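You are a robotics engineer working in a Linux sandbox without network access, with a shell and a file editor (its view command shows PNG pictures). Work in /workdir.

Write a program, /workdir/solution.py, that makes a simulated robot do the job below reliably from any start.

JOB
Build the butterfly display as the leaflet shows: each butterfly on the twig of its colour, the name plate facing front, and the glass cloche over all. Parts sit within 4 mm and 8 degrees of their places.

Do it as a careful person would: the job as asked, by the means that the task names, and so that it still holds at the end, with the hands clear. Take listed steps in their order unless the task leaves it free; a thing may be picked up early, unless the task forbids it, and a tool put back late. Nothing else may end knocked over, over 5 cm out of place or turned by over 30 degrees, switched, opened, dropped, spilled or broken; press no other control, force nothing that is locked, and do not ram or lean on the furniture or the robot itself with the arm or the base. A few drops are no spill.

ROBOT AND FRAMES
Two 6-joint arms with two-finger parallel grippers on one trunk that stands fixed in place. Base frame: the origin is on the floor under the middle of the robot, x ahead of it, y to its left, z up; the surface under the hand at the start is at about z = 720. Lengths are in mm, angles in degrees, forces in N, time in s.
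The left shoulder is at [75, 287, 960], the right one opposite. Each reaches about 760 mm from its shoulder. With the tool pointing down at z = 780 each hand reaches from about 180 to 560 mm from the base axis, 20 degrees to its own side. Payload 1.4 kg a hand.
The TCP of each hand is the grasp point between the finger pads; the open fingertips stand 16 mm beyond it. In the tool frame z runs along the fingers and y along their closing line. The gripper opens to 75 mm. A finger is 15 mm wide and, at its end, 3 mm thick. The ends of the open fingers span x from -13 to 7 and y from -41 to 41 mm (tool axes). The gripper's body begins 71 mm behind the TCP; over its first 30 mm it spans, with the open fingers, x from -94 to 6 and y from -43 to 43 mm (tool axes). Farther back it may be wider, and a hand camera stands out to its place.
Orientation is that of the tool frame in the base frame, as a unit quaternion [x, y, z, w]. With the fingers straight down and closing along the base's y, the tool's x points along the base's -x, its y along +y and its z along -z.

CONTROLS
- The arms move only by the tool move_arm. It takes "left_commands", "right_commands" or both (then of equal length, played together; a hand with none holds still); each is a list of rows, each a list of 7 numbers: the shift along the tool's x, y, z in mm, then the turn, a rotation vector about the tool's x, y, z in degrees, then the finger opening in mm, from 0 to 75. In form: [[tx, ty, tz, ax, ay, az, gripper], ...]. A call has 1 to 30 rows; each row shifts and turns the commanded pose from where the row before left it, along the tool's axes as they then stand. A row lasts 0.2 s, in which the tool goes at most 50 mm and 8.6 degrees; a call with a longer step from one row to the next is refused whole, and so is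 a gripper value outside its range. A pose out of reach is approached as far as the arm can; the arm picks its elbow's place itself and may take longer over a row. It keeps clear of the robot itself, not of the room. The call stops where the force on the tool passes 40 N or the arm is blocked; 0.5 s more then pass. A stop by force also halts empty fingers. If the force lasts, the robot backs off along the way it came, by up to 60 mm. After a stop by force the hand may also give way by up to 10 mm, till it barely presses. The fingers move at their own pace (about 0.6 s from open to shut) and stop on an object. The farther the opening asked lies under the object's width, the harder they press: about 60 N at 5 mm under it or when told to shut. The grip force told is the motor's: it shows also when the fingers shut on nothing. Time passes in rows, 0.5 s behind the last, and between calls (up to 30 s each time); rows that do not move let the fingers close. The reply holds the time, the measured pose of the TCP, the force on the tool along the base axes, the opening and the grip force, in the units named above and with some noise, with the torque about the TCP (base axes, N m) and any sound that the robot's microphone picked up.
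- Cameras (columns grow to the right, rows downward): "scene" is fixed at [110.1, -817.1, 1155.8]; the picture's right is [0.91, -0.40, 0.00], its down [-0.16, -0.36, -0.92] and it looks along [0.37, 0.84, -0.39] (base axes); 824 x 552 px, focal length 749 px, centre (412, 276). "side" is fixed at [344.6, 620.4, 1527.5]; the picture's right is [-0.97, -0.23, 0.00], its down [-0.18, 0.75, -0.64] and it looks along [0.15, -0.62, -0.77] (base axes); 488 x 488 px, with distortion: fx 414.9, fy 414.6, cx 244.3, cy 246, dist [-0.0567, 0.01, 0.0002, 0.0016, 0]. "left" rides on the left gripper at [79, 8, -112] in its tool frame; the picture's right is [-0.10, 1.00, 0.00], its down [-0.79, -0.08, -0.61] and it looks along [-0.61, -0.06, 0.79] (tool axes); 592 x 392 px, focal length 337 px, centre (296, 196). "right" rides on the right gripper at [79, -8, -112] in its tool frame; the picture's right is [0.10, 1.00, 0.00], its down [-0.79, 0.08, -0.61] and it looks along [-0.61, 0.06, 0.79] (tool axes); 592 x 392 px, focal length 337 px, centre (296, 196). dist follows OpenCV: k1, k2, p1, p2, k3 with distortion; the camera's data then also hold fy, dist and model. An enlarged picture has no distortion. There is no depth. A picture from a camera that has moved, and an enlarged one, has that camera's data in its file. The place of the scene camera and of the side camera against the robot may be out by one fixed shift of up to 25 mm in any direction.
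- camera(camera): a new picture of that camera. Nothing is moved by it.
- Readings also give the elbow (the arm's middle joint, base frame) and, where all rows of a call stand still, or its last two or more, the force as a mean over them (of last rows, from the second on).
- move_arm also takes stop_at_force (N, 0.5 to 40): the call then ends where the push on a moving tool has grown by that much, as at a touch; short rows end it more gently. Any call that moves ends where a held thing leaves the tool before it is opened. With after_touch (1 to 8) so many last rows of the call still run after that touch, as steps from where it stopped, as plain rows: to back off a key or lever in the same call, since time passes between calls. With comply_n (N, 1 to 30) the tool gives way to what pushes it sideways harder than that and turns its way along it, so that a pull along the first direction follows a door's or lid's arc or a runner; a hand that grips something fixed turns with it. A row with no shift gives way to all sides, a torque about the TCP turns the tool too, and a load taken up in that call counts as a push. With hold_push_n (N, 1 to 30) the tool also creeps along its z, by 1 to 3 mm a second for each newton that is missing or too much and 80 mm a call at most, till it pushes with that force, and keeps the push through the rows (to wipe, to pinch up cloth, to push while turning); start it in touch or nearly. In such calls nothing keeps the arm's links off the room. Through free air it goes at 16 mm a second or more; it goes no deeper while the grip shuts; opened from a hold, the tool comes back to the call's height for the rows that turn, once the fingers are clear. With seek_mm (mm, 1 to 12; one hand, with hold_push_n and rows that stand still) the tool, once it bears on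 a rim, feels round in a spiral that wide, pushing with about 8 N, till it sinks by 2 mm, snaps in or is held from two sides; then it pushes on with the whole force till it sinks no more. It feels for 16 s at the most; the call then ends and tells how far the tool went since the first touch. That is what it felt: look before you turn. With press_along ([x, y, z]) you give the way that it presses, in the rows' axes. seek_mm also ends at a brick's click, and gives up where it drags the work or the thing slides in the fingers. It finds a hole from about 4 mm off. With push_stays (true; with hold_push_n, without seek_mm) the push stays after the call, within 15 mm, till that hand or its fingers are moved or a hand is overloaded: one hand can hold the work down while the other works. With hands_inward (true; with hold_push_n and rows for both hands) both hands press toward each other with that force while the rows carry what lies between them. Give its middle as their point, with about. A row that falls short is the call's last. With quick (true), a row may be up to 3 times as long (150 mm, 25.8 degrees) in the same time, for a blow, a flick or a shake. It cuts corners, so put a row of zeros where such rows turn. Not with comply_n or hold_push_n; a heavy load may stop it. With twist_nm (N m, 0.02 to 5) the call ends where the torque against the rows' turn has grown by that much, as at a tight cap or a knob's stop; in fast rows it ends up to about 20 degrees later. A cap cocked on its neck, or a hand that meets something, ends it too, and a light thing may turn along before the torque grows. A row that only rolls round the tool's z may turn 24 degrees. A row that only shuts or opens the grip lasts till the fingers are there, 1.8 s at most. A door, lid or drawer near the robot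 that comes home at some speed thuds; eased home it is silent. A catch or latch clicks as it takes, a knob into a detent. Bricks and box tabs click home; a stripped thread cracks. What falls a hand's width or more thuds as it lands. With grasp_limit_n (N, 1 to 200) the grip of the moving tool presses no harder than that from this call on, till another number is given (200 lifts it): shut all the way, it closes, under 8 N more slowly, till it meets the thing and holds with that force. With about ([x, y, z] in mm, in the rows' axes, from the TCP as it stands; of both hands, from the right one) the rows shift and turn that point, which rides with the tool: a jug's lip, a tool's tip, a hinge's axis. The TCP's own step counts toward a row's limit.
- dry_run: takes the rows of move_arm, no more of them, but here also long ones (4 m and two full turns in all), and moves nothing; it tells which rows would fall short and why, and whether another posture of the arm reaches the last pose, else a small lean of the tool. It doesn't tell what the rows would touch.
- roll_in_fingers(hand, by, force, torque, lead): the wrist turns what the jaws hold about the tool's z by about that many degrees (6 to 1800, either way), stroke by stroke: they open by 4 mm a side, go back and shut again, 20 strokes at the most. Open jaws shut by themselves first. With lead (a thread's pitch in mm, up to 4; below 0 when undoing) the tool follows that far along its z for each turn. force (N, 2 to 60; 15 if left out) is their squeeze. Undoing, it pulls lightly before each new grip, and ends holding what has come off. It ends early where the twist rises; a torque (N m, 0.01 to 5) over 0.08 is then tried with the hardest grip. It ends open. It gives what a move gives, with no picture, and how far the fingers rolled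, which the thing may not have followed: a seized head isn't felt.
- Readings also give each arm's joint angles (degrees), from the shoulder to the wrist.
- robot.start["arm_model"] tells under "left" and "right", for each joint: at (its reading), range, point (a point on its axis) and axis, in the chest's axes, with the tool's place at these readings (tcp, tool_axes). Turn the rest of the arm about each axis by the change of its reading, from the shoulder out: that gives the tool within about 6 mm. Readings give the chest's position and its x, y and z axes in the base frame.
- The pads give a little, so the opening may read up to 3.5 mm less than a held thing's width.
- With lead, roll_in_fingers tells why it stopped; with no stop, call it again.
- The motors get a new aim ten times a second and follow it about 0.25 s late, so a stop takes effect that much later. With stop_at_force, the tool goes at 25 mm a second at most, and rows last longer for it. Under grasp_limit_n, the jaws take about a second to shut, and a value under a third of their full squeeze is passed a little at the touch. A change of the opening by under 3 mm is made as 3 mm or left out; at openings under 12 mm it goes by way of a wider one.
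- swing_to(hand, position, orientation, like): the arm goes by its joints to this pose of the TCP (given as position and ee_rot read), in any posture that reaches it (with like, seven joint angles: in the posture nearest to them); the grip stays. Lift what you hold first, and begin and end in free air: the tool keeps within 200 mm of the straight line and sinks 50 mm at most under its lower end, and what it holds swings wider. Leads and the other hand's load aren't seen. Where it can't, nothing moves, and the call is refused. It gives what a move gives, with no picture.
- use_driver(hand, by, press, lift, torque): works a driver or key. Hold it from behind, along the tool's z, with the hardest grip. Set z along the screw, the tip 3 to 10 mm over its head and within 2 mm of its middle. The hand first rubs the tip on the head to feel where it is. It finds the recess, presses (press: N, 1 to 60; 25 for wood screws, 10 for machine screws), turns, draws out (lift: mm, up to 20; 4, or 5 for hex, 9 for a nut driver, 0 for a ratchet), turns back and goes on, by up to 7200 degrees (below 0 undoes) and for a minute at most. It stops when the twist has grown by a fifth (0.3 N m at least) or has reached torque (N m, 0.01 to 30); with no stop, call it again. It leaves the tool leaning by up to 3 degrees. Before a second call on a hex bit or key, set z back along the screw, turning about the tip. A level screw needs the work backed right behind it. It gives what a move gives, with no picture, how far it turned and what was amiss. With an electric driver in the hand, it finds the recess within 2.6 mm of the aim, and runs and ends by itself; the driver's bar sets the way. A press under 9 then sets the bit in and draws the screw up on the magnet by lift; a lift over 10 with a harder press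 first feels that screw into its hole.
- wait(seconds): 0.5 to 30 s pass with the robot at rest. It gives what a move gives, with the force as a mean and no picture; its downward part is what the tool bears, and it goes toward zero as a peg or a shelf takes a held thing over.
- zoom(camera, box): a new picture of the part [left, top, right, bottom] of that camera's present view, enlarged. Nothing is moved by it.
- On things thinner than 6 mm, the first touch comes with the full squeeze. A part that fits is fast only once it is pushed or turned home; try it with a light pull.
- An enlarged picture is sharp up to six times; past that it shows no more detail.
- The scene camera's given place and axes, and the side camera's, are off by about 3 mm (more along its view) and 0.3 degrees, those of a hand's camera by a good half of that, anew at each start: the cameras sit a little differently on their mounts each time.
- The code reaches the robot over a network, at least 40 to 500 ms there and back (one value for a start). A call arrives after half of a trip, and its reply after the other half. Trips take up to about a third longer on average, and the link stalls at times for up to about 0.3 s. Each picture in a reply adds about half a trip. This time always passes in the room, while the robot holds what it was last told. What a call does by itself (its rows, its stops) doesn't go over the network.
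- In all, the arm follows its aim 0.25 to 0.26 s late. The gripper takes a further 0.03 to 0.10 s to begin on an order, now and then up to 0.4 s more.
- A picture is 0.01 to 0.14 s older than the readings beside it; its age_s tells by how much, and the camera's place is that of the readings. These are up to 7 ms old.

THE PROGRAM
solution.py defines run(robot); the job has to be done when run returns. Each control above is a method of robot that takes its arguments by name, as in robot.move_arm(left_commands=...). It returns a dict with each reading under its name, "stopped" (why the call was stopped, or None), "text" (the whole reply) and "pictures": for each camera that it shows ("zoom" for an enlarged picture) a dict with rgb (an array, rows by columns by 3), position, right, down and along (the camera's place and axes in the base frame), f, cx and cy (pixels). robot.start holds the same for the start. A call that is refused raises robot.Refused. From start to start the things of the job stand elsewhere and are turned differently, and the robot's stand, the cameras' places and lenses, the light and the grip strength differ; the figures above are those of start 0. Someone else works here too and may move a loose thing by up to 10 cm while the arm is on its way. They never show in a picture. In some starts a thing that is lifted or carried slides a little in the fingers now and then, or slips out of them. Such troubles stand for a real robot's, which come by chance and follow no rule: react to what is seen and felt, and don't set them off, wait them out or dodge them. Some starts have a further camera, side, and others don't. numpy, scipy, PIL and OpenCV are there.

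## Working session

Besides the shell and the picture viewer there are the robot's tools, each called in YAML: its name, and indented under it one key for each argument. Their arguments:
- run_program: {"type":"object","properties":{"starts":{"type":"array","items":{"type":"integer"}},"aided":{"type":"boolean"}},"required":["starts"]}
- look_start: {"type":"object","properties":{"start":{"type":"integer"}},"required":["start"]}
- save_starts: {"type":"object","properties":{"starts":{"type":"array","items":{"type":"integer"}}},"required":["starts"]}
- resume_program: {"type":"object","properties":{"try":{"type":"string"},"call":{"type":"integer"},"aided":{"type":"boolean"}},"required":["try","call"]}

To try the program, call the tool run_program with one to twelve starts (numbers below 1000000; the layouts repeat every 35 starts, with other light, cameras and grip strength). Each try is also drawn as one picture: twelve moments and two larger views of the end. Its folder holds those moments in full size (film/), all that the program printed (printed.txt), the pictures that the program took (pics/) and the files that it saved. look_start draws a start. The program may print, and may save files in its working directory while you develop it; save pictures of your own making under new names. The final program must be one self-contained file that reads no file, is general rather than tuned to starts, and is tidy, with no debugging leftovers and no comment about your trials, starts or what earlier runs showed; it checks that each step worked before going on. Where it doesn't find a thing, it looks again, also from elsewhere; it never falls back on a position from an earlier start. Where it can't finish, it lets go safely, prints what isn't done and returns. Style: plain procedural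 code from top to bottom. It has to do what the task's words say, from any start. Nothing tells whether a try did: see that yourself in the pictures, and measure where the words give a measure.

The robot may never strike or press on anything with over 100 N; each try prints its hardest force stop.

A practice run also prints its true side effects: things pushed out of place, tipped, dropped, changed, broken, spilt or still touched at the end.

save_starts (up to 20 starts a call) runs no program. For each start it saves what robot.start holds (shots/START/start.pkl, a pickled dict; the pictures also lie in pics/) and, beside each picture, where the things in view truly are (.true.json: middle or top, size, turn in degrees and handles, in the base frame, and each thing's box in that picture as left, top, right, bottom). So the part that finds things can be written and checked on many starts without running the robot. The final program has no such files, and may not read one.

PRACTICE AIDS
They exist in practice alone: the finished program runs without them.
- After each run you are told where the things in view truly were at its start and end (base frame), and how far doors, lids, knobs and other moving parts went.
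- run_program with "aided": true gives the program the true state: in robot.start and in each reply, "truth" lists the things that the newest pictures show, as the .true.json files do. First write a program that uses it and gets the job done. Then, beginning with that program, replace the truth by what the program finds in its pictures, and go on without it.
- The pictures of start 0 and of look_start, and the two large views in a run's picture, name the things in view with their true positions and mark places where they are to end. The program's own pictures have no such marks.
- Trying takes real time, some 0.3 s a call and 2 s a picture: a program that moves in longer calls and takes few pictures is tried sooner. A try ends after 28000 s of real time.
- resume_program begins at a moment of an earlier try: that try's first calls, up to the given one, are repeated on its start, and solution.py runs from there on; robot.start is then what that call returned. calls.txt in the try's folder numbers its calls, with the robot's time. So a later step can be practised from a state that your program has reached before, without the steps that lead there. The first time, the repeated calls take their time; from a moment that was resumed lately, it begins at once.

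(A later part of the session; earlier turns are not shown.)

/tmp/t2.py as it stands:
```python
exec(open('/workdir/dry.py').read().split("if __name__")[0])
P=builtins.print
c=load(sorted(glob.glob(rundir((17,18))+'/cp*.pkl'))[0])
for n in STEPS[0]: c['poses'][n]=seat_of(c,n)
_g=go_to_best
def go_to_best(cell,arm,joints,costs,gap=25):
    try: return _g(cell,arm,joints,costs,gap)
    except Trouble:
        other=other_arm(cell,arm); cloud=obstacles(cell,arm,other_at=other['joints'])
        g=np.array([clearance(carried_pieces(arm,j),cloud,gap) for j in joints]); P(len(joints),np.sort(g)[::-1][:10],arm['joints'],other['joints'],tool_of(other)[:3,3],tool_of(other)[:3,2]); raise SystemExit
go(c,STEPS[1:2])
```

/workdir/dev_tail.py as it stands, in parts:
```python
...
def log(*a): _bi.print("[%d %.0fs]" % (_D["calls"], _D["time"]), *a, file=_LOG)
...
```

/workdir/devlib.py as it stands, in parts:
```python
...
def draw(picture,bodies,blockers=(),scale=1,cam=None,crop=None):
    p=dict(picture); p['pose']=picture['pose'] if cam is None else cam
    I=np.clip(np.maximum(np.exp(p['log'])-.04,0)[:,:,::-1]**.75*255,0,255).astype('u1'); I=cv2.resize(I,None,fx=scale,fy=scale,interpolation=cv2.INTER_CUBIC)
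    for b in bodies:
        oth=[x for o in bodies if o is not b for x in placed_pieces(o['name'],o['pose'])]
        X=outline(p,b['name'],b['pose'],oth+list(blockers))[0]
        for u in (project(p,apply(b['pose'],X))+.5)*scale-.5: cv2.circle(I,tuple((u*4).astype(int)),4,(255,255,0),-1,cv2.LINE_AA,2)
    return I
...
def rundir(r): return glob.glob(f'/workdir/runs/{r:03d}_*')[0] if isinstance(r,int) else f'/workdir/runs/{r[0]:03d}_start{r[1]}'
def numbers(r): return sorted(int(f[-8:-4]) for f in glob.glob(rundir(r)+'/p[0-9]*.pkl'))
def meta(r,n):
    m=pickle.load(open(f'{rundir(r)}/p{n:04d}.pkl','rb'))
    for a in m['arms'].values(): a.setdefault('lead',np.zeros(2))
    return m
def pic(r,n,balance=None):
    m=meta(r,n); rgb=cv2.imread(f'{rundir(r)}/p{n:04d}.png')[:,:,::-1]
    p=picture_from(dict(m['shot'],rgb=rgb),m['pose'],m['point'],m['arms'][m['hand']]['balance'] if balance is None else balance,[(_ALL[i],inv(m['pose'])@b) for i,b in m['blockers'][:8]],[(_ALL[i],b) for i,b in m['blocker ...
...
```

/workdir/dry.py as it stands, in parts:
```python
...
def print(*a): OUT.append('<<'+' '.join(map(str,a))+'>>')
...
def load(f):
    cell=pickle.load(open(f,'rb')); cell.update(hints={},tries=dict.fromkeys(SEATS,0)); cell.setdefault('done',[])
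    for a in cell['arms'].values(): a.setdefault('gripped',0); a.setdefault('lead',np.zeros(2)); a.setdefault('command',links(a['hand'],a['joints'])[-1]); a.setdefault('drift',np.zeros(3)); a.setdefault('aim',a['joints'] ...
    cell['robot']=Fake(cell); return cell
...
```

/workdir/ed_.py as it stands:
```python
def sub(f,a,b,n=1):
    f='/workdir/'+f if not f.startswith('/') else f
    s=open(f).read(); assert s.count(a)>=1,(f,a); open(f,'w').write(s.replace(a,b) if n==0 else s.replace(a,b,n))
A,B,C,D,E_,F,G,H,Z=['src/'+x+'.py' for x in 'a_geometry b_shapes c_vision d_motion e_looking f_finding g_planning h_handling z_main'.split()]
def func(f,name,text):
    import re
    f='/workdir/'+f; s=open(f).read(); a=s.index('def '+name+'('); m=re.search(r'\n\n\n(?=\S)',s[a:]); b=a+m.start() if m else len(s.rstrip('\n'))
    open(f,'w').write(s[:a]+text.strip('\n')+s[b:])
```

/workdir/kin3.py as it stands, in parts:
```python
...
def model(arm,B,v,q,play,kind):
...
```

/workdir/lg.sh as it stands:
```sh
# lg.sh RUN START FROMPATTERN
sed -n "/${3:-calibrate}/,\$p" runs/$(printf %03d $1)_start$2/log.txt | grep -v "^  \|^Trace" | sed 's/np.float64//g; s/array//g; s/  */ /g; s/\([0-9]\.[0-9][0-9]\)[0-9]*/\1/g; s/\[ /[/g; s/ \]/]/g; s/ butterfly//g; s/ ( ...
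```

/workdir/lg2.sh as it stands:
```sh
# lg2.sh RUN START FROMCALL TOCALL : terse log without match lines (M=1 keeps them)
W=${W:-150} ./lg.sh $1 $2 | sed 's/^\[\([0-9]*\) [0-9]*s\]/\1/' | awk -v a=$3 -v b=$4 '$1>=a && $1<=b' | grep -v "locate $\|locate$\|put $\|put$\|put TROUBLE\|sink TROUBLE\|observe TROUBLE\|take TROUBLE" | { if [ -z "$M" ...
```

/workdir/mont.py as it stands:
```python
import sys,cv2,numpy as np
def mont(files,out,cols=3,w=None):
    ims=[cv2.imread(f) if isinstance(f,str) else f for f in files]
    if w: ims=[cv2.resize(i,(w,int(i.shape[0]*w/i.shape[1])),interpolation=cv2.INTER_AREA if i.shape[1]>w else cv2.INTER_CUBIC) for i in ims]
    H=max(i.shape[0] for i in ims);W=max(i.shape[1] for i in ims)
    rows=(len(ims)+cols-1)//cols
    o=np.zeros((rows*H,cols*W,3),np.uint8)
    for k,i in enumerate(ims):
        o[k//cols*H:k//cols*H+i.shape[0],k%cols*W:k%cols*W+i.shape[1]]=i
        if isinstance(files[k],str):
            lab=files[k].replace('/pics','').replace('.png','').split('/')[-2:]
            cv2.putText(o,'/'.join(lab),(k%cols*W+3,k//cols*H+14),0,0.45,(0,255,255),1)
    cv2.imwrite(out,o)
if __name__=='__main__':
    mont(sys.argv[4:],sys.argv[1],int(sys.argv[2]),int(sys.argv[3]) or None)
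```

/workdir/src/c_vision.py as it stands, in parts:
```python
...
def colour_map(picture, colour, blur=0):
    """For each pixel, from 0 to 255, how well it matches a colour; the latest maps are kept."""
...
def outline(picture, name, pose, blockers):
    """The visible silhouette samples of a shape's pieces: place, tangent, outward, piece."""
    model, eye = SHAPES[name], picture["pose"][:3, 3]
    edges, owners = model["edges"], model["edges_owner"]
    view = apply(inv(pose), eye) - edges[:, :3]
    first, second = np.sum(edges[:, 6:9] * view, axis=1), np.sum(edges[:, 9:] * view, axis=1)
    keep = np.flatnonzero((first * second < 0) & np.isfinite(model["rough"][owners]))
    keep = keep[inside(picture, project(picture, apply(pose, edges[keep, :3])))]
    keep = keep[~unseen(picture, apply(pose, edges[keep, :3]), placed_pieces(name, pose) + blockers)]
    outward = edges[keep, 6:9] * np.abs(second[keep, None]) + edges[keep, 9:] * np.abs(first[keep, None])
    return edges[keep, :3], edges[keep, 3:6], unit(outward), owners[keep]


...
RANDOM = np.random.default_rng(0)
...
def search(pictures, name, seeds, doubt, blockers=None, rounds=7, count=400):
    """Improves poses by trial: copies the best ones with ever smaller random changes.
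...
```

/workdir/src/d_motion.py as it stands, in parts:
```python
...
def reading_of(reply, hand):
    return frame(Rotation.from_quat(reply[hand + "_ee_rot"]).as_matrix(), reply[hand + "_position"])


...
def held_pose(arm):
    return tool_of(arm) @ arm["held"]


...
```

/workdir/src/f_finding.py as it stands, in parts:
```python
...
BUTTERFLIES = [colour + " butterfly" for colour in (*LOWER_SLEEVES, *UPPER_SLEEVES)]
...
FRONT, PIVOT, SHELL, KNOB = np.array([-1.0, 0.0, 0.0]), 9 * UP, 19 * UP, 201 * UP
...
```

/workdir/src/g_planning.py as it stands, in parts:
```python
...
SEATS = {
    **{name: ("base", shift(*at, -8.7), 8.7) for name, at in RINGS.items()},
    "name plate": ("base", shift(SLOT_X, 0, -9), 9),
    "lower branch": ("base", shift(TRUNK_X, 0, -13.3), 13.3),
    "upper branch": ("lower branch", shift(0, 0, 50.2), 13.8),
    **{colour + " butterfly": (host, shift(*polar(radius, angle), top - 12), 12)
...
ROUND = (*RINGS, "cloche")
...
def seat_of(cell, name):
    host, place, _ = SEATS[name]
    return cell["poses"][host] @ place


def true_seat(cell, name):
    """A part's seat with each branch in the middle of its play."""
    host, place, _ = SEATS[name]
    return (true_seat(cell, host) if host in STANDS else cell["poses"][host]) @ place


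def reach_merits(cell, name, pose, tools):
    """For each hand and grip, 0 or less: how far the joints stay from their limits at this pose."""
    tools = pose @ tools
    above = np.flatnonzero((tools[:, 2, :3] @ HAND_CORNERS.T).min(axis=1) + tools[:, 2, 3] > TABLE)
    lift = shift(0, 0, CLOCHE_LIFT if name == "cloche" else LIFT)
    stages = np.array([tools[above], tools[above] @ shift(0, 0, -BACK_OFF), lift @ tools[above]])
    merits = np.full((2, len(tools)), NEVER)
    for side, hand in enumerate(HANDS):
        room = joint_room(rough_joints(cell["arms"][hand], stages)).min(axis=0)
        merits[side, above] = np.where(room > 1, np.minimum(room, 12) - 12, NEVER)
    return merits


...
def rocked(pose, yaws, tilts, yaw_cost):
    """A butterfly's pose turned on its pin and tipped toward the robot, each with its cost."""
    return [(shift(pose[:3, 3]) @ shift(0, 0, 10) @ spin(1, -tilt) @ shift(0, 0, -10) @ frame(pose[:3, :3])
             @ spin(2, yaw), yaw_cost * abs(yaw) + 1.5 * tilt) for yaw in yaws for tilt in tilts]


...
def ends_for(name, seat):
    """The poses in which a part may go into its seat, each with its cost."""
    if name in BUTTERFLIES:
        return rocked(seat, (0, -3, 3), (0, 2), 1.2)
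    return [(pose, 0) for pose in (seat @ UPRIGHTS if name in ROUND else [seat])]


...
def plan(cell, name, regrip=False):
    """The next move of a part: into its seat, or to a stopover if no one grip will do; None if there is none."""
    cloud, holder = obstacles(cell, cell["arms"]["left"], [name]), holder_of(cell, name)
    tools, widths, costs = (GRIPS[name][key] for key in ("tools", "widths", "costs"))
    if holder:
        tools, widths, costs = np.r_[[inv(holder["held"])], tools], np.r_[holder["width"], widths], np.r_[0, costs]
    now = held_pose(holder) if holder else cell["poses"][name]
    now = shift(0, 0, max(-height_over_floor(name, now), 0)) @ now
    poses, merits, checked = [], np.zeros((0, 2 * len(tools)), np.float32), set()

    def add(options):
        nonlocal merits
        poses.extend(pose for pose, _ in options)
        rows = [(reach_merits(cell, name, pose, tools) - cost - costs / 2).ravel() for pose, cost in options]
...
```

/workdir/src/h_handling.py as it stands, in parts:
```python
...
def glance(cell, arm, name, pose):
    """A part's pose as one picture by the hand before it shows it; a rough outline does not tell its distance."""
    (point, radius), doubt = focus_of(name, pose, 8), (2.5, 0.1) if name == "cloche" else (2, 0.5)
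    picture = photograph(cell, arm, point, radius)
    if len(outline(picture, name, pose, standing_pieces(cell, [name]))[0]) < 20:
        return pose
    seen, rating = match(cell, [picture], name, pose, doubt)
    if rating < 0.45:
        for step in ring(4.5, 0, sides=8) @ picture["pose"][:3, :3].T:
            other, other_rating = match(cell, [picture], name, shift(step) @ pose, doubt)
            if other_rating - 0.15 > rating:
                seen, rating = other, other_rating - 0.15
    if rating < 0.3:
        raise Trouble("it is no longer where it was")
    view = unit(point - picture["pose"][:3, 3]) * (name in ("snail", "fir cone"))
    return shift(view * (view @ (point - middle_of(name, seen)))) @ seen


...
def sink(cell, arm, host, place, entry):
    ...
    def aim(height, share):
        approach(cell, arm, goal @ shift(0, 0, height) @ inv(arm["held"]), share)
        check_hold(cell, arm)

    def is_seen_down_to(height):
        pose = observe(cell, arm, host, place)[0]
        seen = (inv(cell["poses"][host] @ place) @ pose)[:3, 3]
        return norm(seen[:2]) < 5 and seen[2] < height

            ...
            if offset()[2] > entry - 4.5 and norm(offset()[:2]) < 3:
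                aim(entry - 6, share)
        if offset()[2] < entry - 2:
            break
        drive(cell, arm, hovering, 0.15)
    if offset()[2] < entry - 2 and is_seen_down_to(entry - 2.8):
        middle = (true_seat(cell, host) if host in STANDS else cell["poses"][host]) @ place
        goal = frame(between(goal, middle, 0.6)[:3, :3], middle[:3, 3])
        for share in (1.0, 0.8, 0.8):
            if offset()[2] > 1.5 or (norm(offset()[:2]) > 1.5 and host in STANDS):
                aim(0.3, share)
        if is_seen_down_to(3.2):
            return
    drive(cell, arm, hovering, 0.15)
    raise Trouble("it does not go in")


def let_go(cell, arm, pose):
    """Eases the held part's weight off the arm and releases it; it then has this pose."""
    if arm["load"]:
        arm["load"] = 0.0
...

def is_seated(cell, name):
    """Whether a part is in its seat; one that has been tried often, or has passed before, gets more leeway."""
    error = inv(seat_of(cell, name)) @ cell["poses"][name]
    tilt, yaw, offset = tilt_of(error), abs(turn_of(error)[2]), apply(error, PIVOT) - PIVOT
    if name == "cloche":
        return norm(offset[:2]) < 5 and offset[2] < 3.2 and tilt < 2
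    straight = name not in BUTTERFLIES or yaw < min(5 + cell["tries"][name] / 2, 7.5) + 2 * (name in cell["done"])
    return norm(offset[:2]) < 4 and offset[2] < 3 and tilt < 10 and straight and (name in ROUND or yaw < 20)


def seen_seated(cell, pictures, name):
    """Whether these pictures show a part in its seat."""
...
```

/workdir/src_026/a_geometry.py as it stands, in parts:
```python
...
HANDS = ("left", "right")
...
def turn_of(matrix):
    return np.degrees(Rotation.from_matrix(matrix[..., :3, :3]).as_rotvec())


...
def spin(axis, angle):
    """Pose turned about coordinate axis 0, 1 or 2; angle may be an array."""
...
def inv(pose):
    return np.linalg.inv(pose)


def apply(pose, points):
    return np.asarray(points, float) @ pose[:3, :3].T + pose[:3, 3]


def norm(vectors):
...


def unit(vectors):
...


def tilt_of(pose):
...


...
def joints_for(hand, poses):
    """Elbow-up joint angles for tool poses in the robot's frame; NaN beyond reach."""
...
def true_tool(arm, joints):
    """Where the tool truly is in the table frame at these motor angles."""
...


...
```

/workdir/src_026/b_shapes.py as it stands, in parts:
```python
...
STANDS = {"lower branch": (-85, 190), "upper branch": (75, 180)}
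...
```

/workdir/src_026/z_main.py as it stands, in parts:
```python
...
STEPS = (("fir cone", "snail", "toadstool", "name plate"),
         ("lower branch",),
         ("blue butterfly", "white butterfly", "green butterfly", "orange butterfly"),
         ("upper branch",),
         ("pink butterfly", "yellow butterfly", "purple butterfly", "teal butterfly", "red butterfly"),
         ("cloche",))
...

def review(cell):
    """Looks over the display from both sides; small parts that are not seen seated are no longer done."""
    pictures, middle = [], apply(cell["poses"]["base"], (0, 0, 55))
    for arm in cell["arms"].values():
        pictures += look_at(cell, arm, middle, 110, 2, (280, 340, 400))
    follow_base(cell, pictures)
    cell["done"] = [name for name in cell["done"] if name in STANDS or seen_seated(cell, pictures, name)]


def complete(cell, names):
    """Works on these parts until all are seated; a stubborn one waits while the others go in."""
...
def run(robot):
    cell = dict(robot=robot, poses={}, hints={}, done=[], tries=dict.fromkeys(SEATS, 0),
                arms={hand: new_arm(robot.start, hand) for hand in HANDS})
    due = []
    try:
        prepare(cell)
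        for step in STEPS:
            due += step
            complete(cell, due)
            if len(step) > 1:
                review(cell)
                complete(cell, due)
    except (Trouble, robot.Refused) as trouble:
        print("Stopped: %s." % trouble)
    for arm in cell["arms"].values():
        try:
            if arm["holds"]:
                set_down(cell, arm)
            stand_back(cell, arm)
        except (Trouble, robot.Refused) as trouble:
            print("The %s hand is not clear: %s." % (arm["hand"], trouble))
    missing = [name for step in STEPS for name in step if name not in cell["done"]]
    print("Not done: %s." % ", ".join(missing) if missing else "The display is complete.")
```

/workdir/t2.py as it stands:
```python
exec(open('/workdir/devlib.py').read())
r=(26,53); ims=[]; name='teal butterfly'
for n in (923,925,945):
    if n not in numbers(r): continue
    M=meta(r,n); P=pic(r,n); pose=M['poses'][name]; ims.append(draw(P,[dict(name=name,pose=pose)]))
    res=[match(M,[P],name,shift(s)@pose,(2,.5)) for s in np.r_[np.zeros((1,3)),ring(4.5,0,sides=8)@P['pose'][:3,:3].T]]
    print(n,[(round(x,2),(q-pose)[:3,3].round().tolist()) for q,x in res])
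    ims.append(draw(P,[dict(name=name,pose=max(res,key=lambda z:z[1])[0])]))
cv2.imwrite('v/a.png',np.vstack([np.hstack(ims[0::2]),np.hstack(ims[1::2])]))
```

View /workdir/v/a.png

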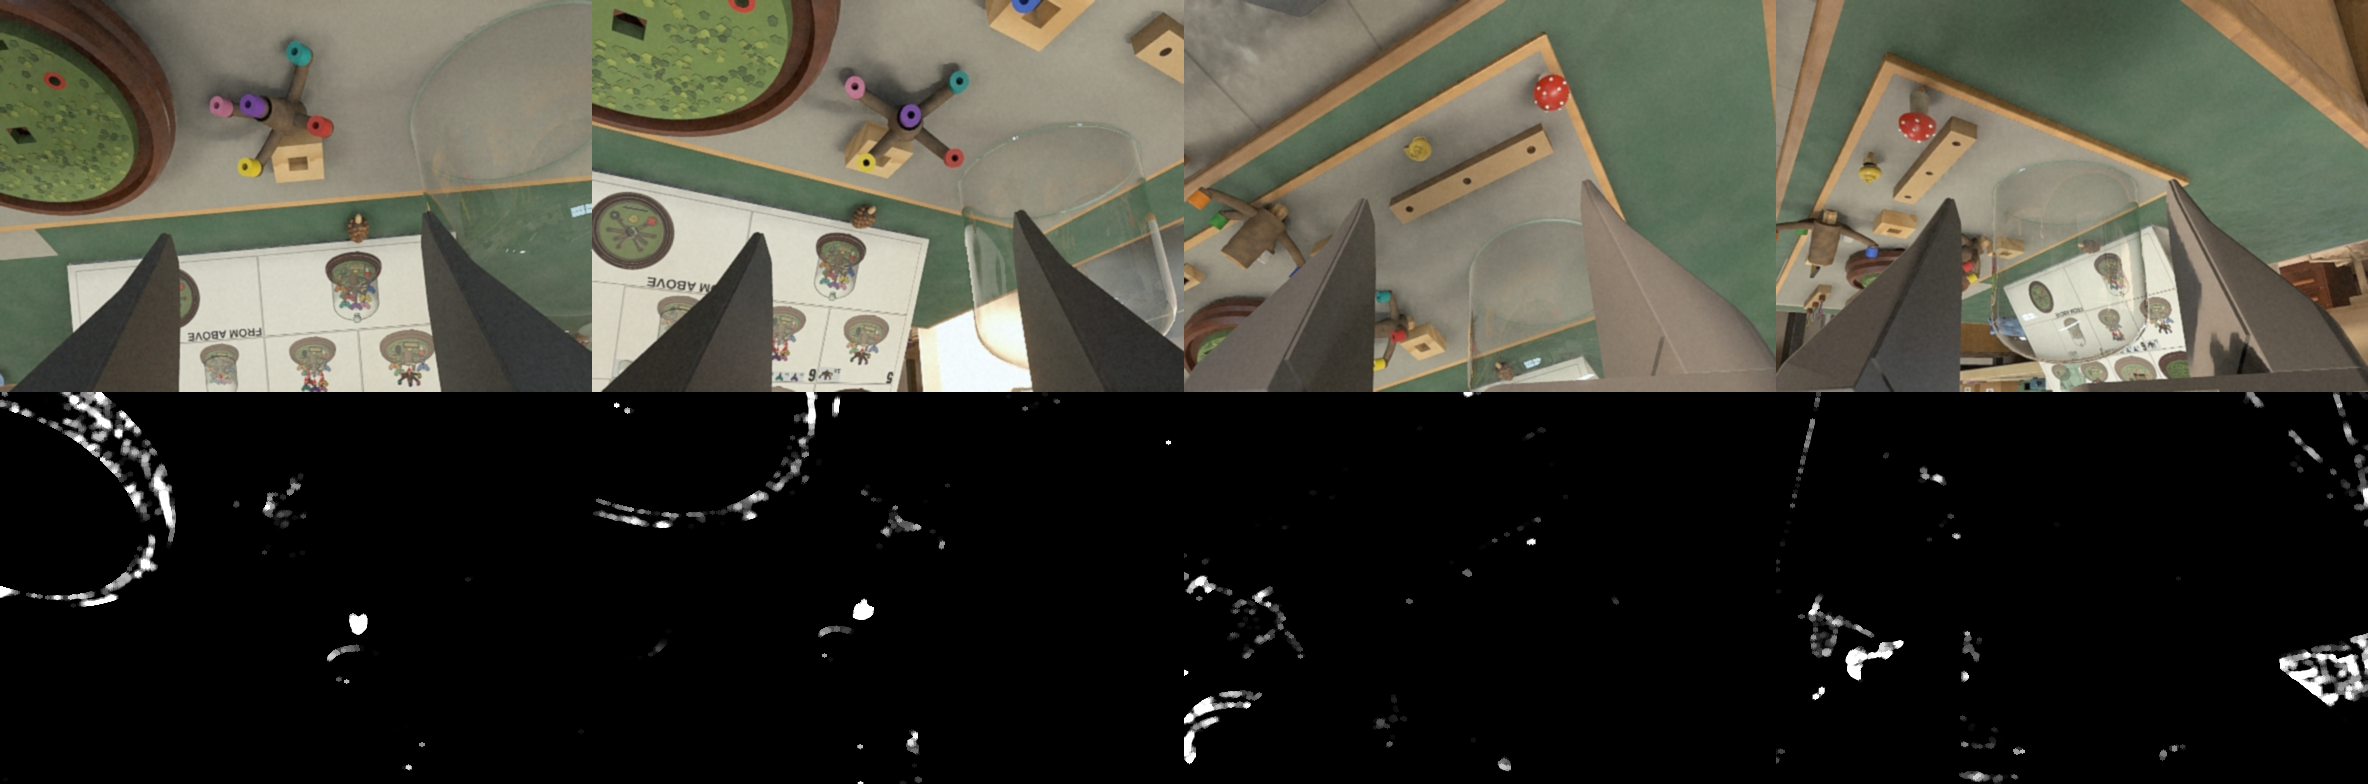

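```bash
cd /workdir && export OMP_NUM_THREADS=1; sed -i 's/(923,925,945)/(925,945)/' t2.py; python3 t2.py; grep calibrate runs/026_start53/log.txt;  M=1 W=170 ./lg2.sh 26 53 985 1030 | grep -A8 "===== teal"
```

```text
925 [(np.float64(0.2), [-1.0, 2.0, 0.0]), (np.float64(0.19), [7.0, -3.0, 2.0]), (np.float64(0.17), [-1.0, 2.0, 2.0]), (np.float64(0.38), [-2.0, -3.0, 1.0]), (np.float64(0.37), [-3.0, -3.0, 0.0]), (np.float64(0.2), [-1.0, 2.0, -0.0]), (np.float64(0.22), [-3.0, 3.0, -1.0]), (np.float64(0.2), [-1.0, 2.0, -0.0]), (np.float64(0.19), [-1.0, 2.0, 1.0])]
945 [(np.float64(0.2), [-1.0, 2.0, 0.0]), (np.float64(0.19), [6.0, -2.0, 2.0]), (np.float64(0.18), [-1.0, 2.0, 1.0]), (np.float64(0.25), [-2.0, -4.0, 1.0]), (np.float64(0.36), [-3.0, -3.0, 0.0]), (np.float64(0.2), [-1.0, 2.0, 0.0]), (np.float64(0.21), [-1.0, 2.0, -1.0]), (np.float64(0.22), [-1.0, 2.0, -1.0]), (np.float64(0.19), [-1.0, 2.0, 0.0])]
[26 35s] calibrate (True, 'right', array([1.53, 0.03, 0.48, 3.86, 1.03, 3.32]), array([22.08, -7.91]), array([-528.68,   50.76, -767.99,   -0.3 ,   -0.38,   -2.31]), array([ 0.76, -0.58,  2.63, -0.1 , -0.12, -0.09])) (29.5s)
[47 60s] calibrate (True, 'left', array([ 0.82,  0.5 ,  0.33,  0.05,  3.25, -2.86]), array([ 0.2 , -4.88]), array([-546.29,   61.96, -768.01,    0.19,   -1.37,   -2.47]), array([ 1.05,  1.9 ,  0.18, -0.07, -0.02, -0.11])) (25.8s)
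989 ===== teal
993 match #298 [991, 993] teal [-19.8 -335.3 -32.8 -0.2 0.7 -0.] d[-0.2 0.4 0.3 0.3 -0.2 -0.2] r0.81 s0.72
993 is_seated teal False [-48.6 -300.4 -109.7 0. -0.5 -1.]
993 plan teal merit -25 right [0 -1 20] y-101 p-25
995 match #299 [995] teal [-22.2 -339.2 -31.3 -0.2 -0.1 -0.1] d[-2.4 -4. 1.5 -0. -0.8 -0.1] r0.48 s0.80
997 match #300 [997] teal [-22.5 -338. -32.1 -0.3 0.1 -0.2] d[-0.2 1.3 -0.8 -0.1 0.2 -0.] r0.46 s0.92
997 is_seated teal False [-51.4 -303.1 -109.1 -0.1 -1.1 -1.1]
1005 take width 10.6
1010 registered #301 [1009, 1010] upper branch s0.72 tilt 1.2 yaw 0.9 [-2.1 2.5 1.2] [0.3 -1.1 0.3]
```

View /workdir/v/a.png

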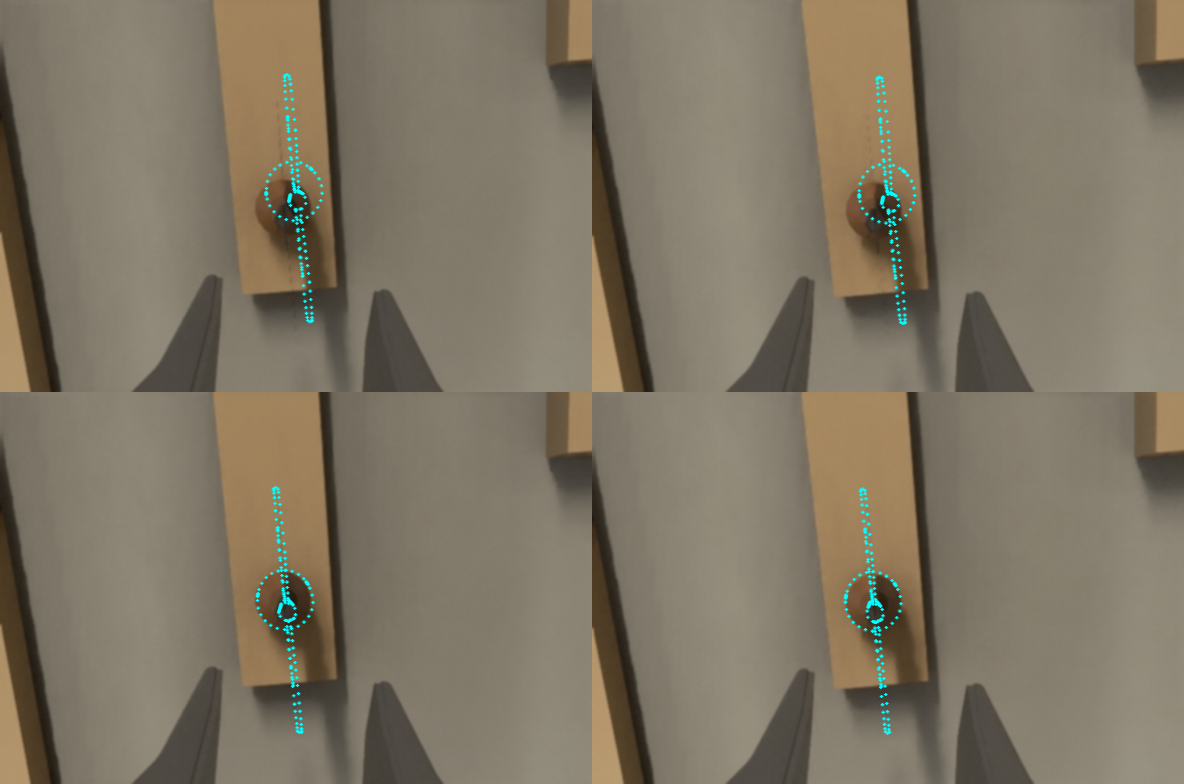

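```bash
cd /workdir && export OMP_NUM_THREADS=1; cat > e.py <<'E'
from ed_ import *
sub(C,'''    keep = np.flatnonzero((first * second < 0) & np.isfinite(model["rough"][owners]))
''','''    edge_on = (model["colours"][owners] == "wing") & (np.abs(unit(view)[:, 0]) < 0.035)
    keep = np.flatnonzero((first * second < 0) & np.isfinite(model["rough"][owners]) & ~edge_on)
''')
sub(G,'''    if holder:
        tools, widths, costs = np.r_[[inv''','''    costs = costs + RANDOM.uniform(0, 6 * max(cell["tries"][name] - 1, 0), len(costs))
    if holder:
        tools, widths, costs = np.r_[[inv''')
sub(G,'''    """The next move of a part: into its seat, or to a stopover if no one grip will do; None if there is none."""
''','''    """The next move of a part: into its seat, or to a stopover if no one grip will do; None if there is none.

    The more often the part has been tried, the more chance has a say in the grip.
    """
''')
E
python3 e.py; python3 t2.py;  W=170 ./lg2.sh 26 53 535 660
```

```text
925 [(np.float64(0.3), [-1.0, 2.0, 0.0]), (np.float64(0.19), [7.0, -3.0, 2.0]), (np.float64(0.25), [-1.0, 2.0, 2.0]), (np.float64(0.51), [-2.0, -3.0, 1.0]), (np.float64(0.51), [-3.0, -3.0, 0.0]), (np.float64(0.29), [-1.0, 2.0, -0.0]), (np.float64(0.29), [-1.0, 2.0, -1.0]), (np.float64(0.3), [-1.0, 2.0, -0.0]), (np.float64(0.29), [-1.0, 2.0, 1.0])]
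945 [(np.float64(0.31), [-1.0, 2.0, 0.0]), (np.float64(0.19), [6.0, -2.0, 2.0]), (np.float64(0.27), [-1.0, 2.0, 1.0]), (np.float64(0.34), [-2.0, -4.0, 1.0]), (np.float64(0.51), [-3.0, -3.0, 0.0]), (np.float64(0.31), [-1.0, 2.0, 0.0]), (np.float64(0.32), [-1.0, 2.0, -1.0]), (np.float64(0.33), [-1.0, 2.0, -1.0]), (np.float64(0.29), [-1.0, 2.0, 0.0])]
538 #144 tray s0.96 tilt 0.0 yaw 0.0
538 fit_held #145 s0.57 d[-1.5 -0.8 3.5 2.7 3.1 0.1]
538 off [-3.2 -3.4 33.8 2.6 3.3 -0.]
541 #146 tray s0.92 tilt 0.0 yaw 0.0
541 fit_held #147 s0.56 d[1.1 -0.8 0.5 -0.5 -2.2 -0.]
541 off [-1. 0.5 15.7 -0.5 -2.3 -0.2]
545 #148 tray s0.93 tilt 0.0 yaw 0.0
545 fit_held #149 s0.57 d[-0.2 0. 0.4 0. -0.4 -0.]
545 off [1.8 -0.8 17. -0.2 -0.7 0.3]
552 #150 tray s0.93 tilt 0.0 yaw 0.0
552 fit_held #151 s0.60 d[0.2 0.4 -0.3 0. -0.3 -0.]
552 off [0.3 0.2 6.1 0.1 -0.6 0.1]
557 #152 tray s0.95 tilt 0.0 yaw 0.0
557 fit_held #153 s0.61 d[0.2 -0. 0.2 0.2 -0.6 -0.]
557 off [-0.3 0.3 4.2 0.3 -0.6 0.2]
558 PRINT orange: it does not go in; trying again
560 plan orange merit -53 right [1 4 12] y101 p-7 STOP [-95. -305. -31. -0. -0. -100.]
566 #154 tray s0.87 tilt 0.0 yaw 0.0
566 fit_held #155 s0.65 d[0. 2.8 0.4 0. -0.4 -0.]
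566 off [1.2 2. 24.6 0.3 -0.5 -0.1]
569 #156 tray s0.91 tilt 0.0 yaw 0.0
569 fit_held #157 s0.63 d[0. 0.1 -0.5 -0.5 0.2 0.]
569 off [0.3 0.2 16.4 -0.3 -0.4 -0.1]
573 #158 tray s0.84 tilt 0.0 yaw 0.0
573 fit_held #159 s0.59 d[-0.1 0.2 -0.2 0.8 -0. 0.]
573 off [-0.1 -0.3 5.9 0.4 -0.5 -0.1]
576 #160 tray s0.84 tilt 0.0 yaw 0.0
576 fit_held #161 s0.57 d[-0. 0.1 -0.1 1.2 -0.2 0.]
576 off [-0.1 0. 1. 0.6 -0.5 -0.]
576 sink [-0.2 0.4 0.9]
579 ===== orange
584 guesses orange [0.7 0.7 0.7 0.69 0.55 0.49 0.39 0.38 0.37 0.36 0.35 0.35 0.27] (([-97., -304., -3.]), 'tilt 6')
584 is_seated orange False [-105.1 -253.3 -49.7 -3.5 -6.7 -104.1]
584 plan orange merit -16 right [0 -1 20] y79 p35
589 is_seated orange False [-104.5 -252.9 -52.1 -2.9 -6.5 -104.8]
597 take width 10.6
602 #165 lower branch s0.77 tilt 0.4 yaw 1.4
602 fit_held #166 s0.63 d[-0.6 -2.6 1.8 -6.6 1.4 0.]
602 off [-1.8 -2.9 25.6 -6.4 0.8 -0.4]
605 #167 lower branch s0.76 tilt 0.4 yaw 1.4
605 fit_held #168 s0.60 d[0.1 0.7 -0.1 -0.1 -0.2 -0.]
605 off [0.9 -0.4 16.5 -0.4 0.1 -0.1]
612 #169 lower branch s0.73 tilt 2.4 yaw 1.9
612 fit_held #170 s0.54 d[0.1 -0.1 -0.4 0.4 0. -0.]
612 off [2.7 1.4 11.5 -1.6 -1.6 -0.7]
613 PRINT orange: it does not go in; trying again
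614 plan orange merit -13 right [0 1 17] y79 p42
619 #171 lower branch s0.80 tilt 0.6 yaw -0.5
619 fit_held #172 s0.60 d[-0.2 0.1 -0.4 -1.1 0.1 -0.]
619 off [2.9 -0.4 22.9 0.5 1.5 2.4]
623 #173 lower branch s0.78 tilt 0.5 yaw -0.4
623 fit_held #174 s0.58 d[0.2 -0.5 -0.3 0.4 -0. -0.]
623 off [0.6 -0.9 15.7 0.7 0. -0.3]
629 #175 lower branch s0.78 tilt 0.5 yaw -0.3
629 fit_held #176 s0.58 d[-0. 0.4 0.3 -0.6 0.1 -0.]
629 off [0.5 0.5 16.8 -0.7 -0.2 0.1]
638 #177 lower branch s0.69 tilt 4.8 yaw 0.5
638 fit_held #178 s0.60 d[0.4 0.2 -0.2 0.5 -0.5 -0.]
638 off [0.2 2.4 11.5 -3.6 -3.4 -0.7]
639 PRINT orange: it does not go in; trying again
641 plan orange merit -12 right [0 2 17] y79 p43
647 #179 lower branch s0.78 tilt 0.4 yaw -0.5
647 fit_held #180 s0.68 d[0.3 0.8 0.4 2. -0.5 0.1]
647 off [2.1 0.2 21.3 5.9 1.5 1.]
653 #181 lower branch s0.77 tilt 0.3 yaw -0.4
653 fit_held #182 s0.61 d[-0.5 -0.5 -0.1 -0.3 0.5 -0.]
653 off [-0.6 -0.7 15.5 -0.2 0.6 -0.2]
656 #183 lower branch s0.75 tilt 0.3 yaw -0.5
656 fit_held #184 s0.58 d[0.2 0. 0. 0.1 -0.2 0.]
656 off [-0.2 -0.5 16.1 -0.1 0.4 -0.1]
```

```bash
cd /workdir && export OMP_NUM_THREADS=1; sed -i 's/other_rating - 0.15/other_rating - 0.1/g' src/h_handling.py; cat mvs.py; cat yawh.py
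```

```text
# mvs.py RUN START from to : tool readings per move
exec(open('/workdir/devlib.py').read())
r=tuple(map(int,sys.argv[1:3])); a,b=map(int,sys.argv[3:5])
L=pickle.load(open(rundir(r)+'/log.pkl','rb')); ns=numbers(r); m=meta(r,[n for n in ns if n<=a][-1])
for call,h,k,rep,cmd in L['moves']:
    if a<=call<=b:
        arm=m['arms'][h]; j=joints_for(h,reading_of(rep,h)); jc=joints_for(h,cmd); T=true_tool(arm,j); Tc=true_tool(arm,jc)
        print(call,h[0],len(k[h+'_commands']),'cmd',Tc[:3,3].round(1),'at',T[:3,3].round(1),'z',T[:3,2].round(2),'lag',(jc-j).round(1),'j',j.round().astype(int),'F',np.round(rep[h+'_contact_force']).astype(int),'w',rep[h+'_width'],rep['stopped'] or '')
import re,sys
for a in sys.argv[1:]:
    r,s=a.split('/'); out=[]; last=''
    for l in open(f'runs/{int(r):03d}_start{s}/log.txt'):
        if '=====' in l and 'butterfly' in l: out.append('\n  '+l.split()[3][:4])
        m=re.search(r'registered .* (upper|lower) branch s\S+ tilt (\S+) yaw (\S+)',l)
        if m and out: out.append('%.0f'%float(m[3])+('t%.0f'%float(m[2]) if float(m[2])>2 else ''))
        m=re.search(r'\] sink \[(.*?)\]',l)
        if m and out: out.append('S('+','.join(m[1].split()[:2])+')')
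        if 'review' in l: out.append('R')
    print(a,' '.join(out).replace('\n  ',' | '))
```

```bash
cd /workdir && export OMP_NUM_THREADS=1; cat > sinks.py <<'E'
# sinks.py RUN/START... : pin path by the readings in each sink (failed ones, or all with ALL=1)
exec(open('/workdir/devlib.py').read())
import re
for a in sys.argv[1:]:
    r=tuple(map(int,a.split('/'))); L=pickle.load(open(rundir(r)+'/log.pkl','rb'))['moves']; T=open(rundir(r)+'/log.txt').read().split('\n'); ns=numbers(r)
    obs=[(int(l[1:].split()[0]),list(map(float,re.search(r'off \[(.*?)\]',l)[1].split()))) for l in T if '] observe off' in l]
    for l in T:
        if '] sink' not in l or (not os.environ.get('ALL') and 'TROUBLE' not in l): continue
        end=int(l[1:].split()[0]); M=meta(r,[n for n in ns if n<=end][-1]); h=[h for h in HANDS if M['arms'][h]['holds']][0]; name=M['arms'][h]['holds']; entry=SEATS[name][2]
        if os.environ.get('N','') not in name: continue
        c0=[c for c,o in obs if c<=end and o[2]>entry+1][-1]; M=meta(r,[n for n in ns if n>c0][0]); arm=M['arms'][h]; seat=seat_of(M,name); out=[]
        for call,hh,k,rep,cmd in L:
            if c0-3<call<=end and hh==h:
                p=(inv(seat)@true_tool(arm,joints_for(h,reading_of(rep,h)))@arm['held'])[:3,3]; out.append('(%.1f %.1f %.1f)'%(p[0],p[1],p[2]-entry))
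        print(a,end,name[:4],'FAIL' if 'TROUBLE' in l else 'ok',''.join(out),'seen',[np.round(np.array(o[:3])-[0,0,entry],1).tolist() for c,o in obs if c0<c<=end])
E
python3 sinks.py 26/14 26/22 26/24 26/37 26/50 26/53 25/11 25/21 25/4; ALL=1 N=butt python3 sinks.py 26/14
```

```text
26/22 527 oran FAIL (0.9 -0.0 5.2)(1.0 -0.2 4.2)(0.0 -0.2 5.6)(-1.5 -0.5 2.9)(-0.4 0.2 4.5)(0.0 1.4 3.8)(0.5 0.9 2.9)(1.0 0.2 3.0)(-1.1 -1.8 0.8)(0.4 -1.4 1.9)(1.5 -1.6 -2.1)(1.0 -2.2 -4.2)(1.0 -2.6 1.8) seen [[0.4, 1.5, 0.6]]
26/22 707 yell FAIL (0.1 0.2 5.3)(0.2 -0.8 2.8)(-2.1 0.6 0.6)(-1.2 0.6 3.0)(0.0 1.3 3.4)(-1.3 -0.5 -0.1)(-0.9 -0.1 0.9)(1.8 1.1 -1.2)(1.1 1.6 -2.4)(0.3 1.2 4.6) seen [[2.6, -0.3, -0.4]]
26/24 236 fir  FAIL (0.6 -0.8 3.8)(0.8 -1.6 3.0)(0.4 0.4 1.7)(-0.8 -0.2 -5.2)(0.0 -1.0 -8.7) seen [[-1.6, -0.9, -3.9]]
26/24 404 name FAIL (1.3 0.5 5.9)(-0.9 -1.8 1.3)(-0.2 -0.7 1.4)(0.6 0.5 2.5)(-0.3 1.9 2.5)(-0.9 1.0 1.9)(-0.3 0.6 -0.8)(0.1 0.1 -0.9)(0.1 1.9 3.9)(-0.6 0.4 1.6)(-0.4 -0.2 1.6)(1.0 0.7 -0.8)(1.2 0.9 -1.0)(0.7 0.6 2.5)(0.7 0.6 2.5) seen []
26/50 714 purp FAIL (-0.4 0.2 4.3)(-0.8 1.4 3.3)(2.9 3.1 -0.7)(-1.4 1.3 2.3)(-0.9 1.2 3.4)(3.4 4.1 -0.4)(0.5 0.9 3.1)(0.5 0.9 3.1) seen []
26/53 558 oran FAIL (-106.2 -251.5 -45.1)(-104.8 -252.4 -46.5)(-102.9 -253.5 -47.7)(-104.5 -252.6 -48.6)(-104.0 -252.2 -47.9)(-104.7 -251.2 -56.2)(-103.6 -251.7 -58.4)(-103.4 -252.1 -59.0)(-103.3 -252.2 -59.2)(-105.4 -251.7 -50.5) seen [[0.3, 0.2, -5.9], [-0.3, 0.3, -7.8]]
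26/53 613 oran FAIL (1.5 -2.2 4.5)(0.7 -2.1 2.2)(1.0 -1.2 2.4)(-0.4 -1.3 0.7)(-0.4 -0.6 1.6)(3.3 0.4 -2.2)(0.3 -1.0 2.2) seen [[2.7, 1.4, -0.5]]
26/53 639 oran FAIL (0.1 1.5 4.8)(-3.3 0.3 -1.1)(1.9 1.5 6.3)(-1.1 -0.8 1.2)(0.4 0.5 1.8)(0.2 0.0 2.3)(1.6 -1.6 -3.2)(1.9 -0.6 -3.8)(-1.1 -1.1 -0.2) seen [[0.2, 2.4, -0.5]]
26/53 859 purp FAIL (-0.8 -0.4 1.8)(-0.2 -0.4 4.3)(0.7 0.0 3.9)(-1.1 -0.4 1.6)(0.2 -0.0 3.3)(1.5 2.9 -1.0)(0.7 2.8 -1.6)(-0.2 1.3 0.8)(1.1 0.1 3.9)(0.1 -0.9 1.7)(1.7 1.0 -1.0)(-0.1 1.5 -1.5)(-0.7 -0.3 1.3)(-0.7 -0.3 1.3) seen []
26/53 887 purp FAIL (0.3 -0.0 4.3)(-0.6 0.0 2.4)(2.2 2.0 -1.2)(-1.0 0.5 3.4)(0.8 -0.2 3.2)(0.1 -0.9 1.6)(5.3 2.2 -1.2)(0.6 -0.2 2.8)(0.6 -0.2 2.8) seen []
25/21 109 fir  FAIL (-2.5 -1.2 4.4)(-0.5 -1.5 3.8)(0.1 -1.3 2.7)(0.6 -0.2 2.7)(-0.1 1.2 -7.0) seen []
25/21 381 whit FAIL (-0.4 -0.4 5.1)(0.7 0.7 1.1)(-0.5 -0.2 1.9)(0.8 0.6 -2.7)(1.5 0.9 -3.6)(-0.8 -0.1 1.7) seen [[-0.5, -0.4, -1.0]]
25/21 398 whit FAIL (-0.2 0.6 5.2)(-0.2 0.4 2.0)(0.5 0.3 -2.7)(1.9 1.1 -5.1)(-0.9 0.2 0.8) seen [[-0.9, 1.6, -0.5]]
25/4 756 red  FAIL (0.4 -0.2 3.7)(-0.8 -0.3 2.2)(0.4 -0.1 2.6)(-1.1 -0.7 -3.7)(-1.3 -0.8 -4.0)(0.5 0.7 3.8) seen [[2.1, 1.0, -0.4]]
26/14 377 blue ok (0.3 -1.3 3.8)(1.0 0.1 2.2)(0.2 -0.2 2.7)(0.1 0.8 -6.3)(-0.1 0.8 -12.0) seen [[-0.3, 0.5, -5.7], [-0.4, 0.1, -11.6]]
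26/14 420 whit ok (-1.2 -0.6 3.6)(1.1 0.2 5.0)(-1.2 -0.1 1.5)(-0.2 1.5 3.1)(0.4 0.9 2.4)(-0.7 0.2 2.4)(-0.1 -0.1 -7.6)(0.4 0.6 -9.5)(0.5 0.3 -10.1)(0.7 -0.3 -11.4) seen [[0.2, -0.4, -7.3], [1.1, 0.1, -11.2]]
26/14 457 gree ok (-0.2 0.1 3.2)(0.9 0.7 -3.6)(0.9 0.7 -3.6)(-0.8 -1.7 -11.7) seen [[0.7, 0.3, -3.1], [-0.5, -0.7, -10.8]]
26/14 499 oran ok (-0.5 0.2 5.2)(1.2 0.1 2.6)(-0.2 -0.2 2.9)(0.3 0.1 -6.6)(0.3 -0.7 -11.3) seen [[0.1, -3.9, -7.0], [0.3, 0.2, -12.0]]
26/14 604 pink ok (0.4 -1.5 5.3)(1.6 -1.8 3.5)(0.9 -1.4 2.4)(1.1 -0.5 2.6)(0.4 -0.2 1.8)(-1.1 -0.2 -7.5)(1.9 0.5 -8.7)(0.9 -0.4 -10.5)(3.9 0.8 -13.6) seen [[-0.5, -0.2, -7.5], [0.5, 0.7, -10.6]]
26/14 652 yell ok (-0.0 0.2 5.0)(-0.8 -0.2 1.6)(0.9 0.6 4.0)(0.4 -0.1 1.8)(1.2 -1.0 1.9)(0.0 -0.9 -8.0)(1.0 0.3 -9.9)(1.0 0.3 -9.9)(1.0 0.3 -9.9) seen [[0.3, 0.4, -8.1], [1.0, 1.0, -9.7]]
26/14 695 purp ok (0.6 -0.4 5.0)(0.5 0.1 3.0)(-1.4 -0.2 0.7)(-0.4 0.4 1.8)(4.0 3.0 -0.1)(0.7 1.2 3.4)(0.4 0.8 3.2)(0.7 -0.0 2.8)(-0.5 -1.1 -5.6)(1.5 0.6 -11.2) seen [[-0.7, -0.7, -4.9], [0.4, 0.0, -10.9]]
26/14 737 teal ok (-0.1 0.1 5.1)(0.4 0.3 3.2)(0.4 0.3 3.2)(0.4 -0.3 -6.3)(1.3 0.6 -11.5) seen [[0.6, -0.0, -7.2], [0.6, 0.3, -11.8]]
26/14 781 red  ok (1.3 -0.1 4.0)(1.5 -2.3 3.8)(0.5 -0.6 1.8)(0.2 0.1 2.3)(-0.1 -0.2 -4.7)(-0.5 1.2 -11.7)(-0.1 0.4 -11.8) seen [[0.9, -1.4, -5.2], [0.9, 0.1, -12.1]]
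```

```bash
cd /workdir && export OMP_NUM_THREADS=1; for s in 14 22 24 37 50 53; do echo -n "$s: "; python3 - <<E
import re,collections
H=collections.OrderedDict()
for l in open('runs/026_start$s/log.txt'):
    m=re.search(r'is_seated (\w+) (butterfly|branch) (\w+) \[(.*?)\]',l)
    if m:
        v=list(map(float,m[4].split()))
        if abs(v[2])<8 and abs(v[0])<8: H.setdefault(m[1],[]).append('%.1f%s'%(v[5],'' if m[3]=='True' else '!'))
print(' | '.join(k[:4]+' '+' '.join(v) for k,v in H.items()))
E
done; python3 yawh.py 26/14 26/24; ls runs/026_start24 | grep -v "^p[0-9]\|^cp"
```

```text
14: lowe 0.6 | blue -0.6 -1.0 -0.0 | whit 0.3 0.1 -0.2 | gree 0.3 1.1 -0.8 | oran -0.1 0.1 -0.6 | uppe 0.0 | pink 0.7 -0.1 | yell -3.5 -3.0 | purp 0.2 -0.8 | teal -2.7 -3.9 | red 2.9 2.4
22: lowe 0.3 | blue -0.3 3.4 3.5 | whit 0.6 -1.4 -3.1 | gree 0.3 3.4 4.2 | oran -0.3 -0.3 -0.2 | uppe -0.0 | pink 1.1 1.1 | yell -3.6 -2.9 | purp 0.4 0.3 | teal -0.1 -0.4 | red 0.0 -0.5
24: lowe 0.1 | blue -3.1 -2.3 -7.2 | whit 0.9 1.4 -0.6 | gree 0.8 0.2 0.9 | oran 0.3 0.0 -0.2 | uppe 0.3 | pink -0.3 0.7 | yell -0.7 -1.3 | purp 9.3! 9.4! 9.1! -0.6 -0.2 | teal -2.3 -3.0 | red -1.0 -0.9
37: lowe 0.3 | blue -0.0 -0.2 0.5 | whit -0.6 -1.9 0.0! -0.3 | gree 0.7 1.8 3.1 | oran -0.1 0.3 0.4 | uppe -0.3 | pink 0.2 -0.1 | yell -1.3 -1.6 | purp 0.2 -1.2 | teal 1.1 2.1 | red -0.2 -0.3
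50: lowe -0.4 | blue -0.4 -1.4 -1.9 | whit 1.1 0.2 1.9 | gree -0.2 0.9 0.5 | oran 0.3 0.8 1.7 | uppe -0.0 | pink 0.2 1.0 | yell -2.5 -2.5 | purp 0.1 -0.2 | teal 0.2 1.0 | red 0.6 1.1
53: lowe 0.5 | blue 3.6 2.7 2.3 | whit -2.4 -1.7 -1.6! -0.2 | gree -0.5 0.1 0.2 | oran 0.0 1.3 1.3 | uppe 0.1 | pink -2.7 -1.6 | yell -4.4 -4.6 | purp -0.6 -1.2 | red 1.6 0.7 | teal 0.4 2.8
26/14 R S(0.1,-0.2)  | blue 0 0 -0 0t2 S(-0.1,-0.) 1  | whit 1 1 0 0 S(0.1,0.6) 0  | gree 0 0 1 -1 S(-0.9,-0.2) -1  | oran -1 -1 -0 -0 S(0.1,-0.7) -1 -1 -1 -1 -1 R -1 -1 -1 -1 S(0.4,-0.) -1  | pink -0 -0 -0 -1t6 S(0.8,0.2) -1  | yell -1 -1 -1 -0 -1 S(1.,-0.1) -2  | purp -1 -1 -1 -1t2 S(-0.3,1.7) -1  | teal -1 -1 -1 -1 0 S(0.7,-0.3) 0  | red 0 0 -1 -3 S(1.3,-1.) -3 -0 -0 -0 -0 -3 -3 -3 -3 -3 R S(-0.,1.3)
26/24 R S(-0.2,0.7)  | blue -0 0 0 -0 S(-0.5,-0.1) -0  | whit 0 0 0 0 0 S(-0.6,-0.3) 0  | gree 0 0 -0 -1 S(0.2,-0.) -1  | oran -0 -0 -0 -0 S(0.,-0.4) -0 -0 -0 -0 -0 R -1 -1 -1 -1 -1 S(-0.1,0.3) -1  | pink -0 -0 -0 -0 S(0.3,0.3) -0  | yell -0 -0 0 -1 S(-0.5,0.1) -0  | purp -0 -0 -0 -0 -0 -0 S(0.7,0.6) -0  | purp -0 -0 -0 -0 -0 S(1.,0.8) -0  | teal -0 -0 -0 -0 -0 -1 2 S(0.4,0.5) 1  | red 2 2 2 1 S(-0.1,0.6) 1 -0 -0 -0 -0 1 1 1 1 1 R S(-0.1,0.)
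calls.txt
film
film.png
log.pkl
log.txt
pics
printed.txt
solution.py
```

```bash
cd /workdir && export OMP_NUM_THREADS=1; cat > e.py <<'E'
from ed_ import *
sub(G,"rocked(seat, (0, -3, 3), (0, 2), 1.2)","rocked(seat, (0, -3, 3), (0, 2), 2.5)")
sub(H,'''        for share in (1.0, 0.8, 0.8):
            if offset()[2] > 1.5 or (norm(offset()[:2]) > 1.5 and host in STANDS):
                aim(0.3, share)
        if is_seen_down_to(3.2):
            return
''','''        for share in (1.0, 0.8, 0.8):
            if offset()[2] > 1.5 or (norm(offset()[:2]) > 1.5 and host in STANDS):
                aim(0.3, share)
        for index in range(3):
            if not is_seen_down_to(3.2):
                break
            if host not in STANDS or abs(yaws_of(cell, host)[1]) < 1.8 or index == 2:
                return
            way = (middle - true_seat(cell, host) @ spin(2, yaws_of(cell, host)[1]) @ place)[:2, 3]
            goal[:2, 3] = held_pose(arm)[:2, 3] + way
            aim(0.3, 1.0)
''')
sub(G,'''def reach_merits(''','''def yaws_of(cell, name):
    """By how much a part is turned in its seat, and by how much against the base."""
    return turn_of(inv(np.array([seat_of(cell, name), true_seat(cell, name)])) @ cell["poses"][name])[:, 2]


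def reach_merits(''')
func(H,'is_seated','''
def is_seated(cell, name):
    """Whether a part is in its seat; a butterfly that has been tried often, or has passed before, may be turned more."""
    error = inv(seat_of(cell, name)) @ cell["poses"][name]
    tilt, yaw, offset = tilt_of(error), np.abs(yaws_of(cell, name)).max(), apply(error, PIVOT) - PIVOT
    if name == "cloche":
        return norm(offset[:2]) < 5 and offset[2] < 3.2 and tilt < 2
    leeway = np.interp(cell["tries"][name], (1, 6, 9), (5, 6.3, 180)) + 1.5 * (name in cell["done"])
    straight = name in ROUND or yaw < (leeway if name in BUTTERFLIES else 20)
    return norm(offset[:2]) < 4 and offset[2] < 3 and tilt < 10 and straight
''')
sub(Z,'''                review(cell)
                complete(cell, due)''','''                review(cell)
                complete(cell, due[::-1])''')
sub(Z,'''    missing = [name for step in STEPS for name in step if name not in cell["done"]]
''','''    missing = [name for step in STEPS for name in step
               if name not in cell["done"] or (name not in ROUND and abs(yaws_of(cell, name)[0]) > 8)]
''')
E
python3 e.py; cat > t3.py <<'E'
exec(open('/workdir/devlib.py').read())
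ims=[]
for r,n in [((26,24),223),((26,24),224),((26,24),235),((26,24),236)]:
    p=pic(r,n); ims.append(np.vstack([draw(p,[]),cv2.cvtColor(colour_map(p,'scales'),cv2.COLOR_GRAY2BGR)])[:,70:520]); print(p['scale'])
cv2.imwrite('v/a.png',np.hstack(ims[:4]))
E
python3 t3.py
```

```text
4.102333248092171
4.043616092243345
4.132830896564795
4.020778757050622
```

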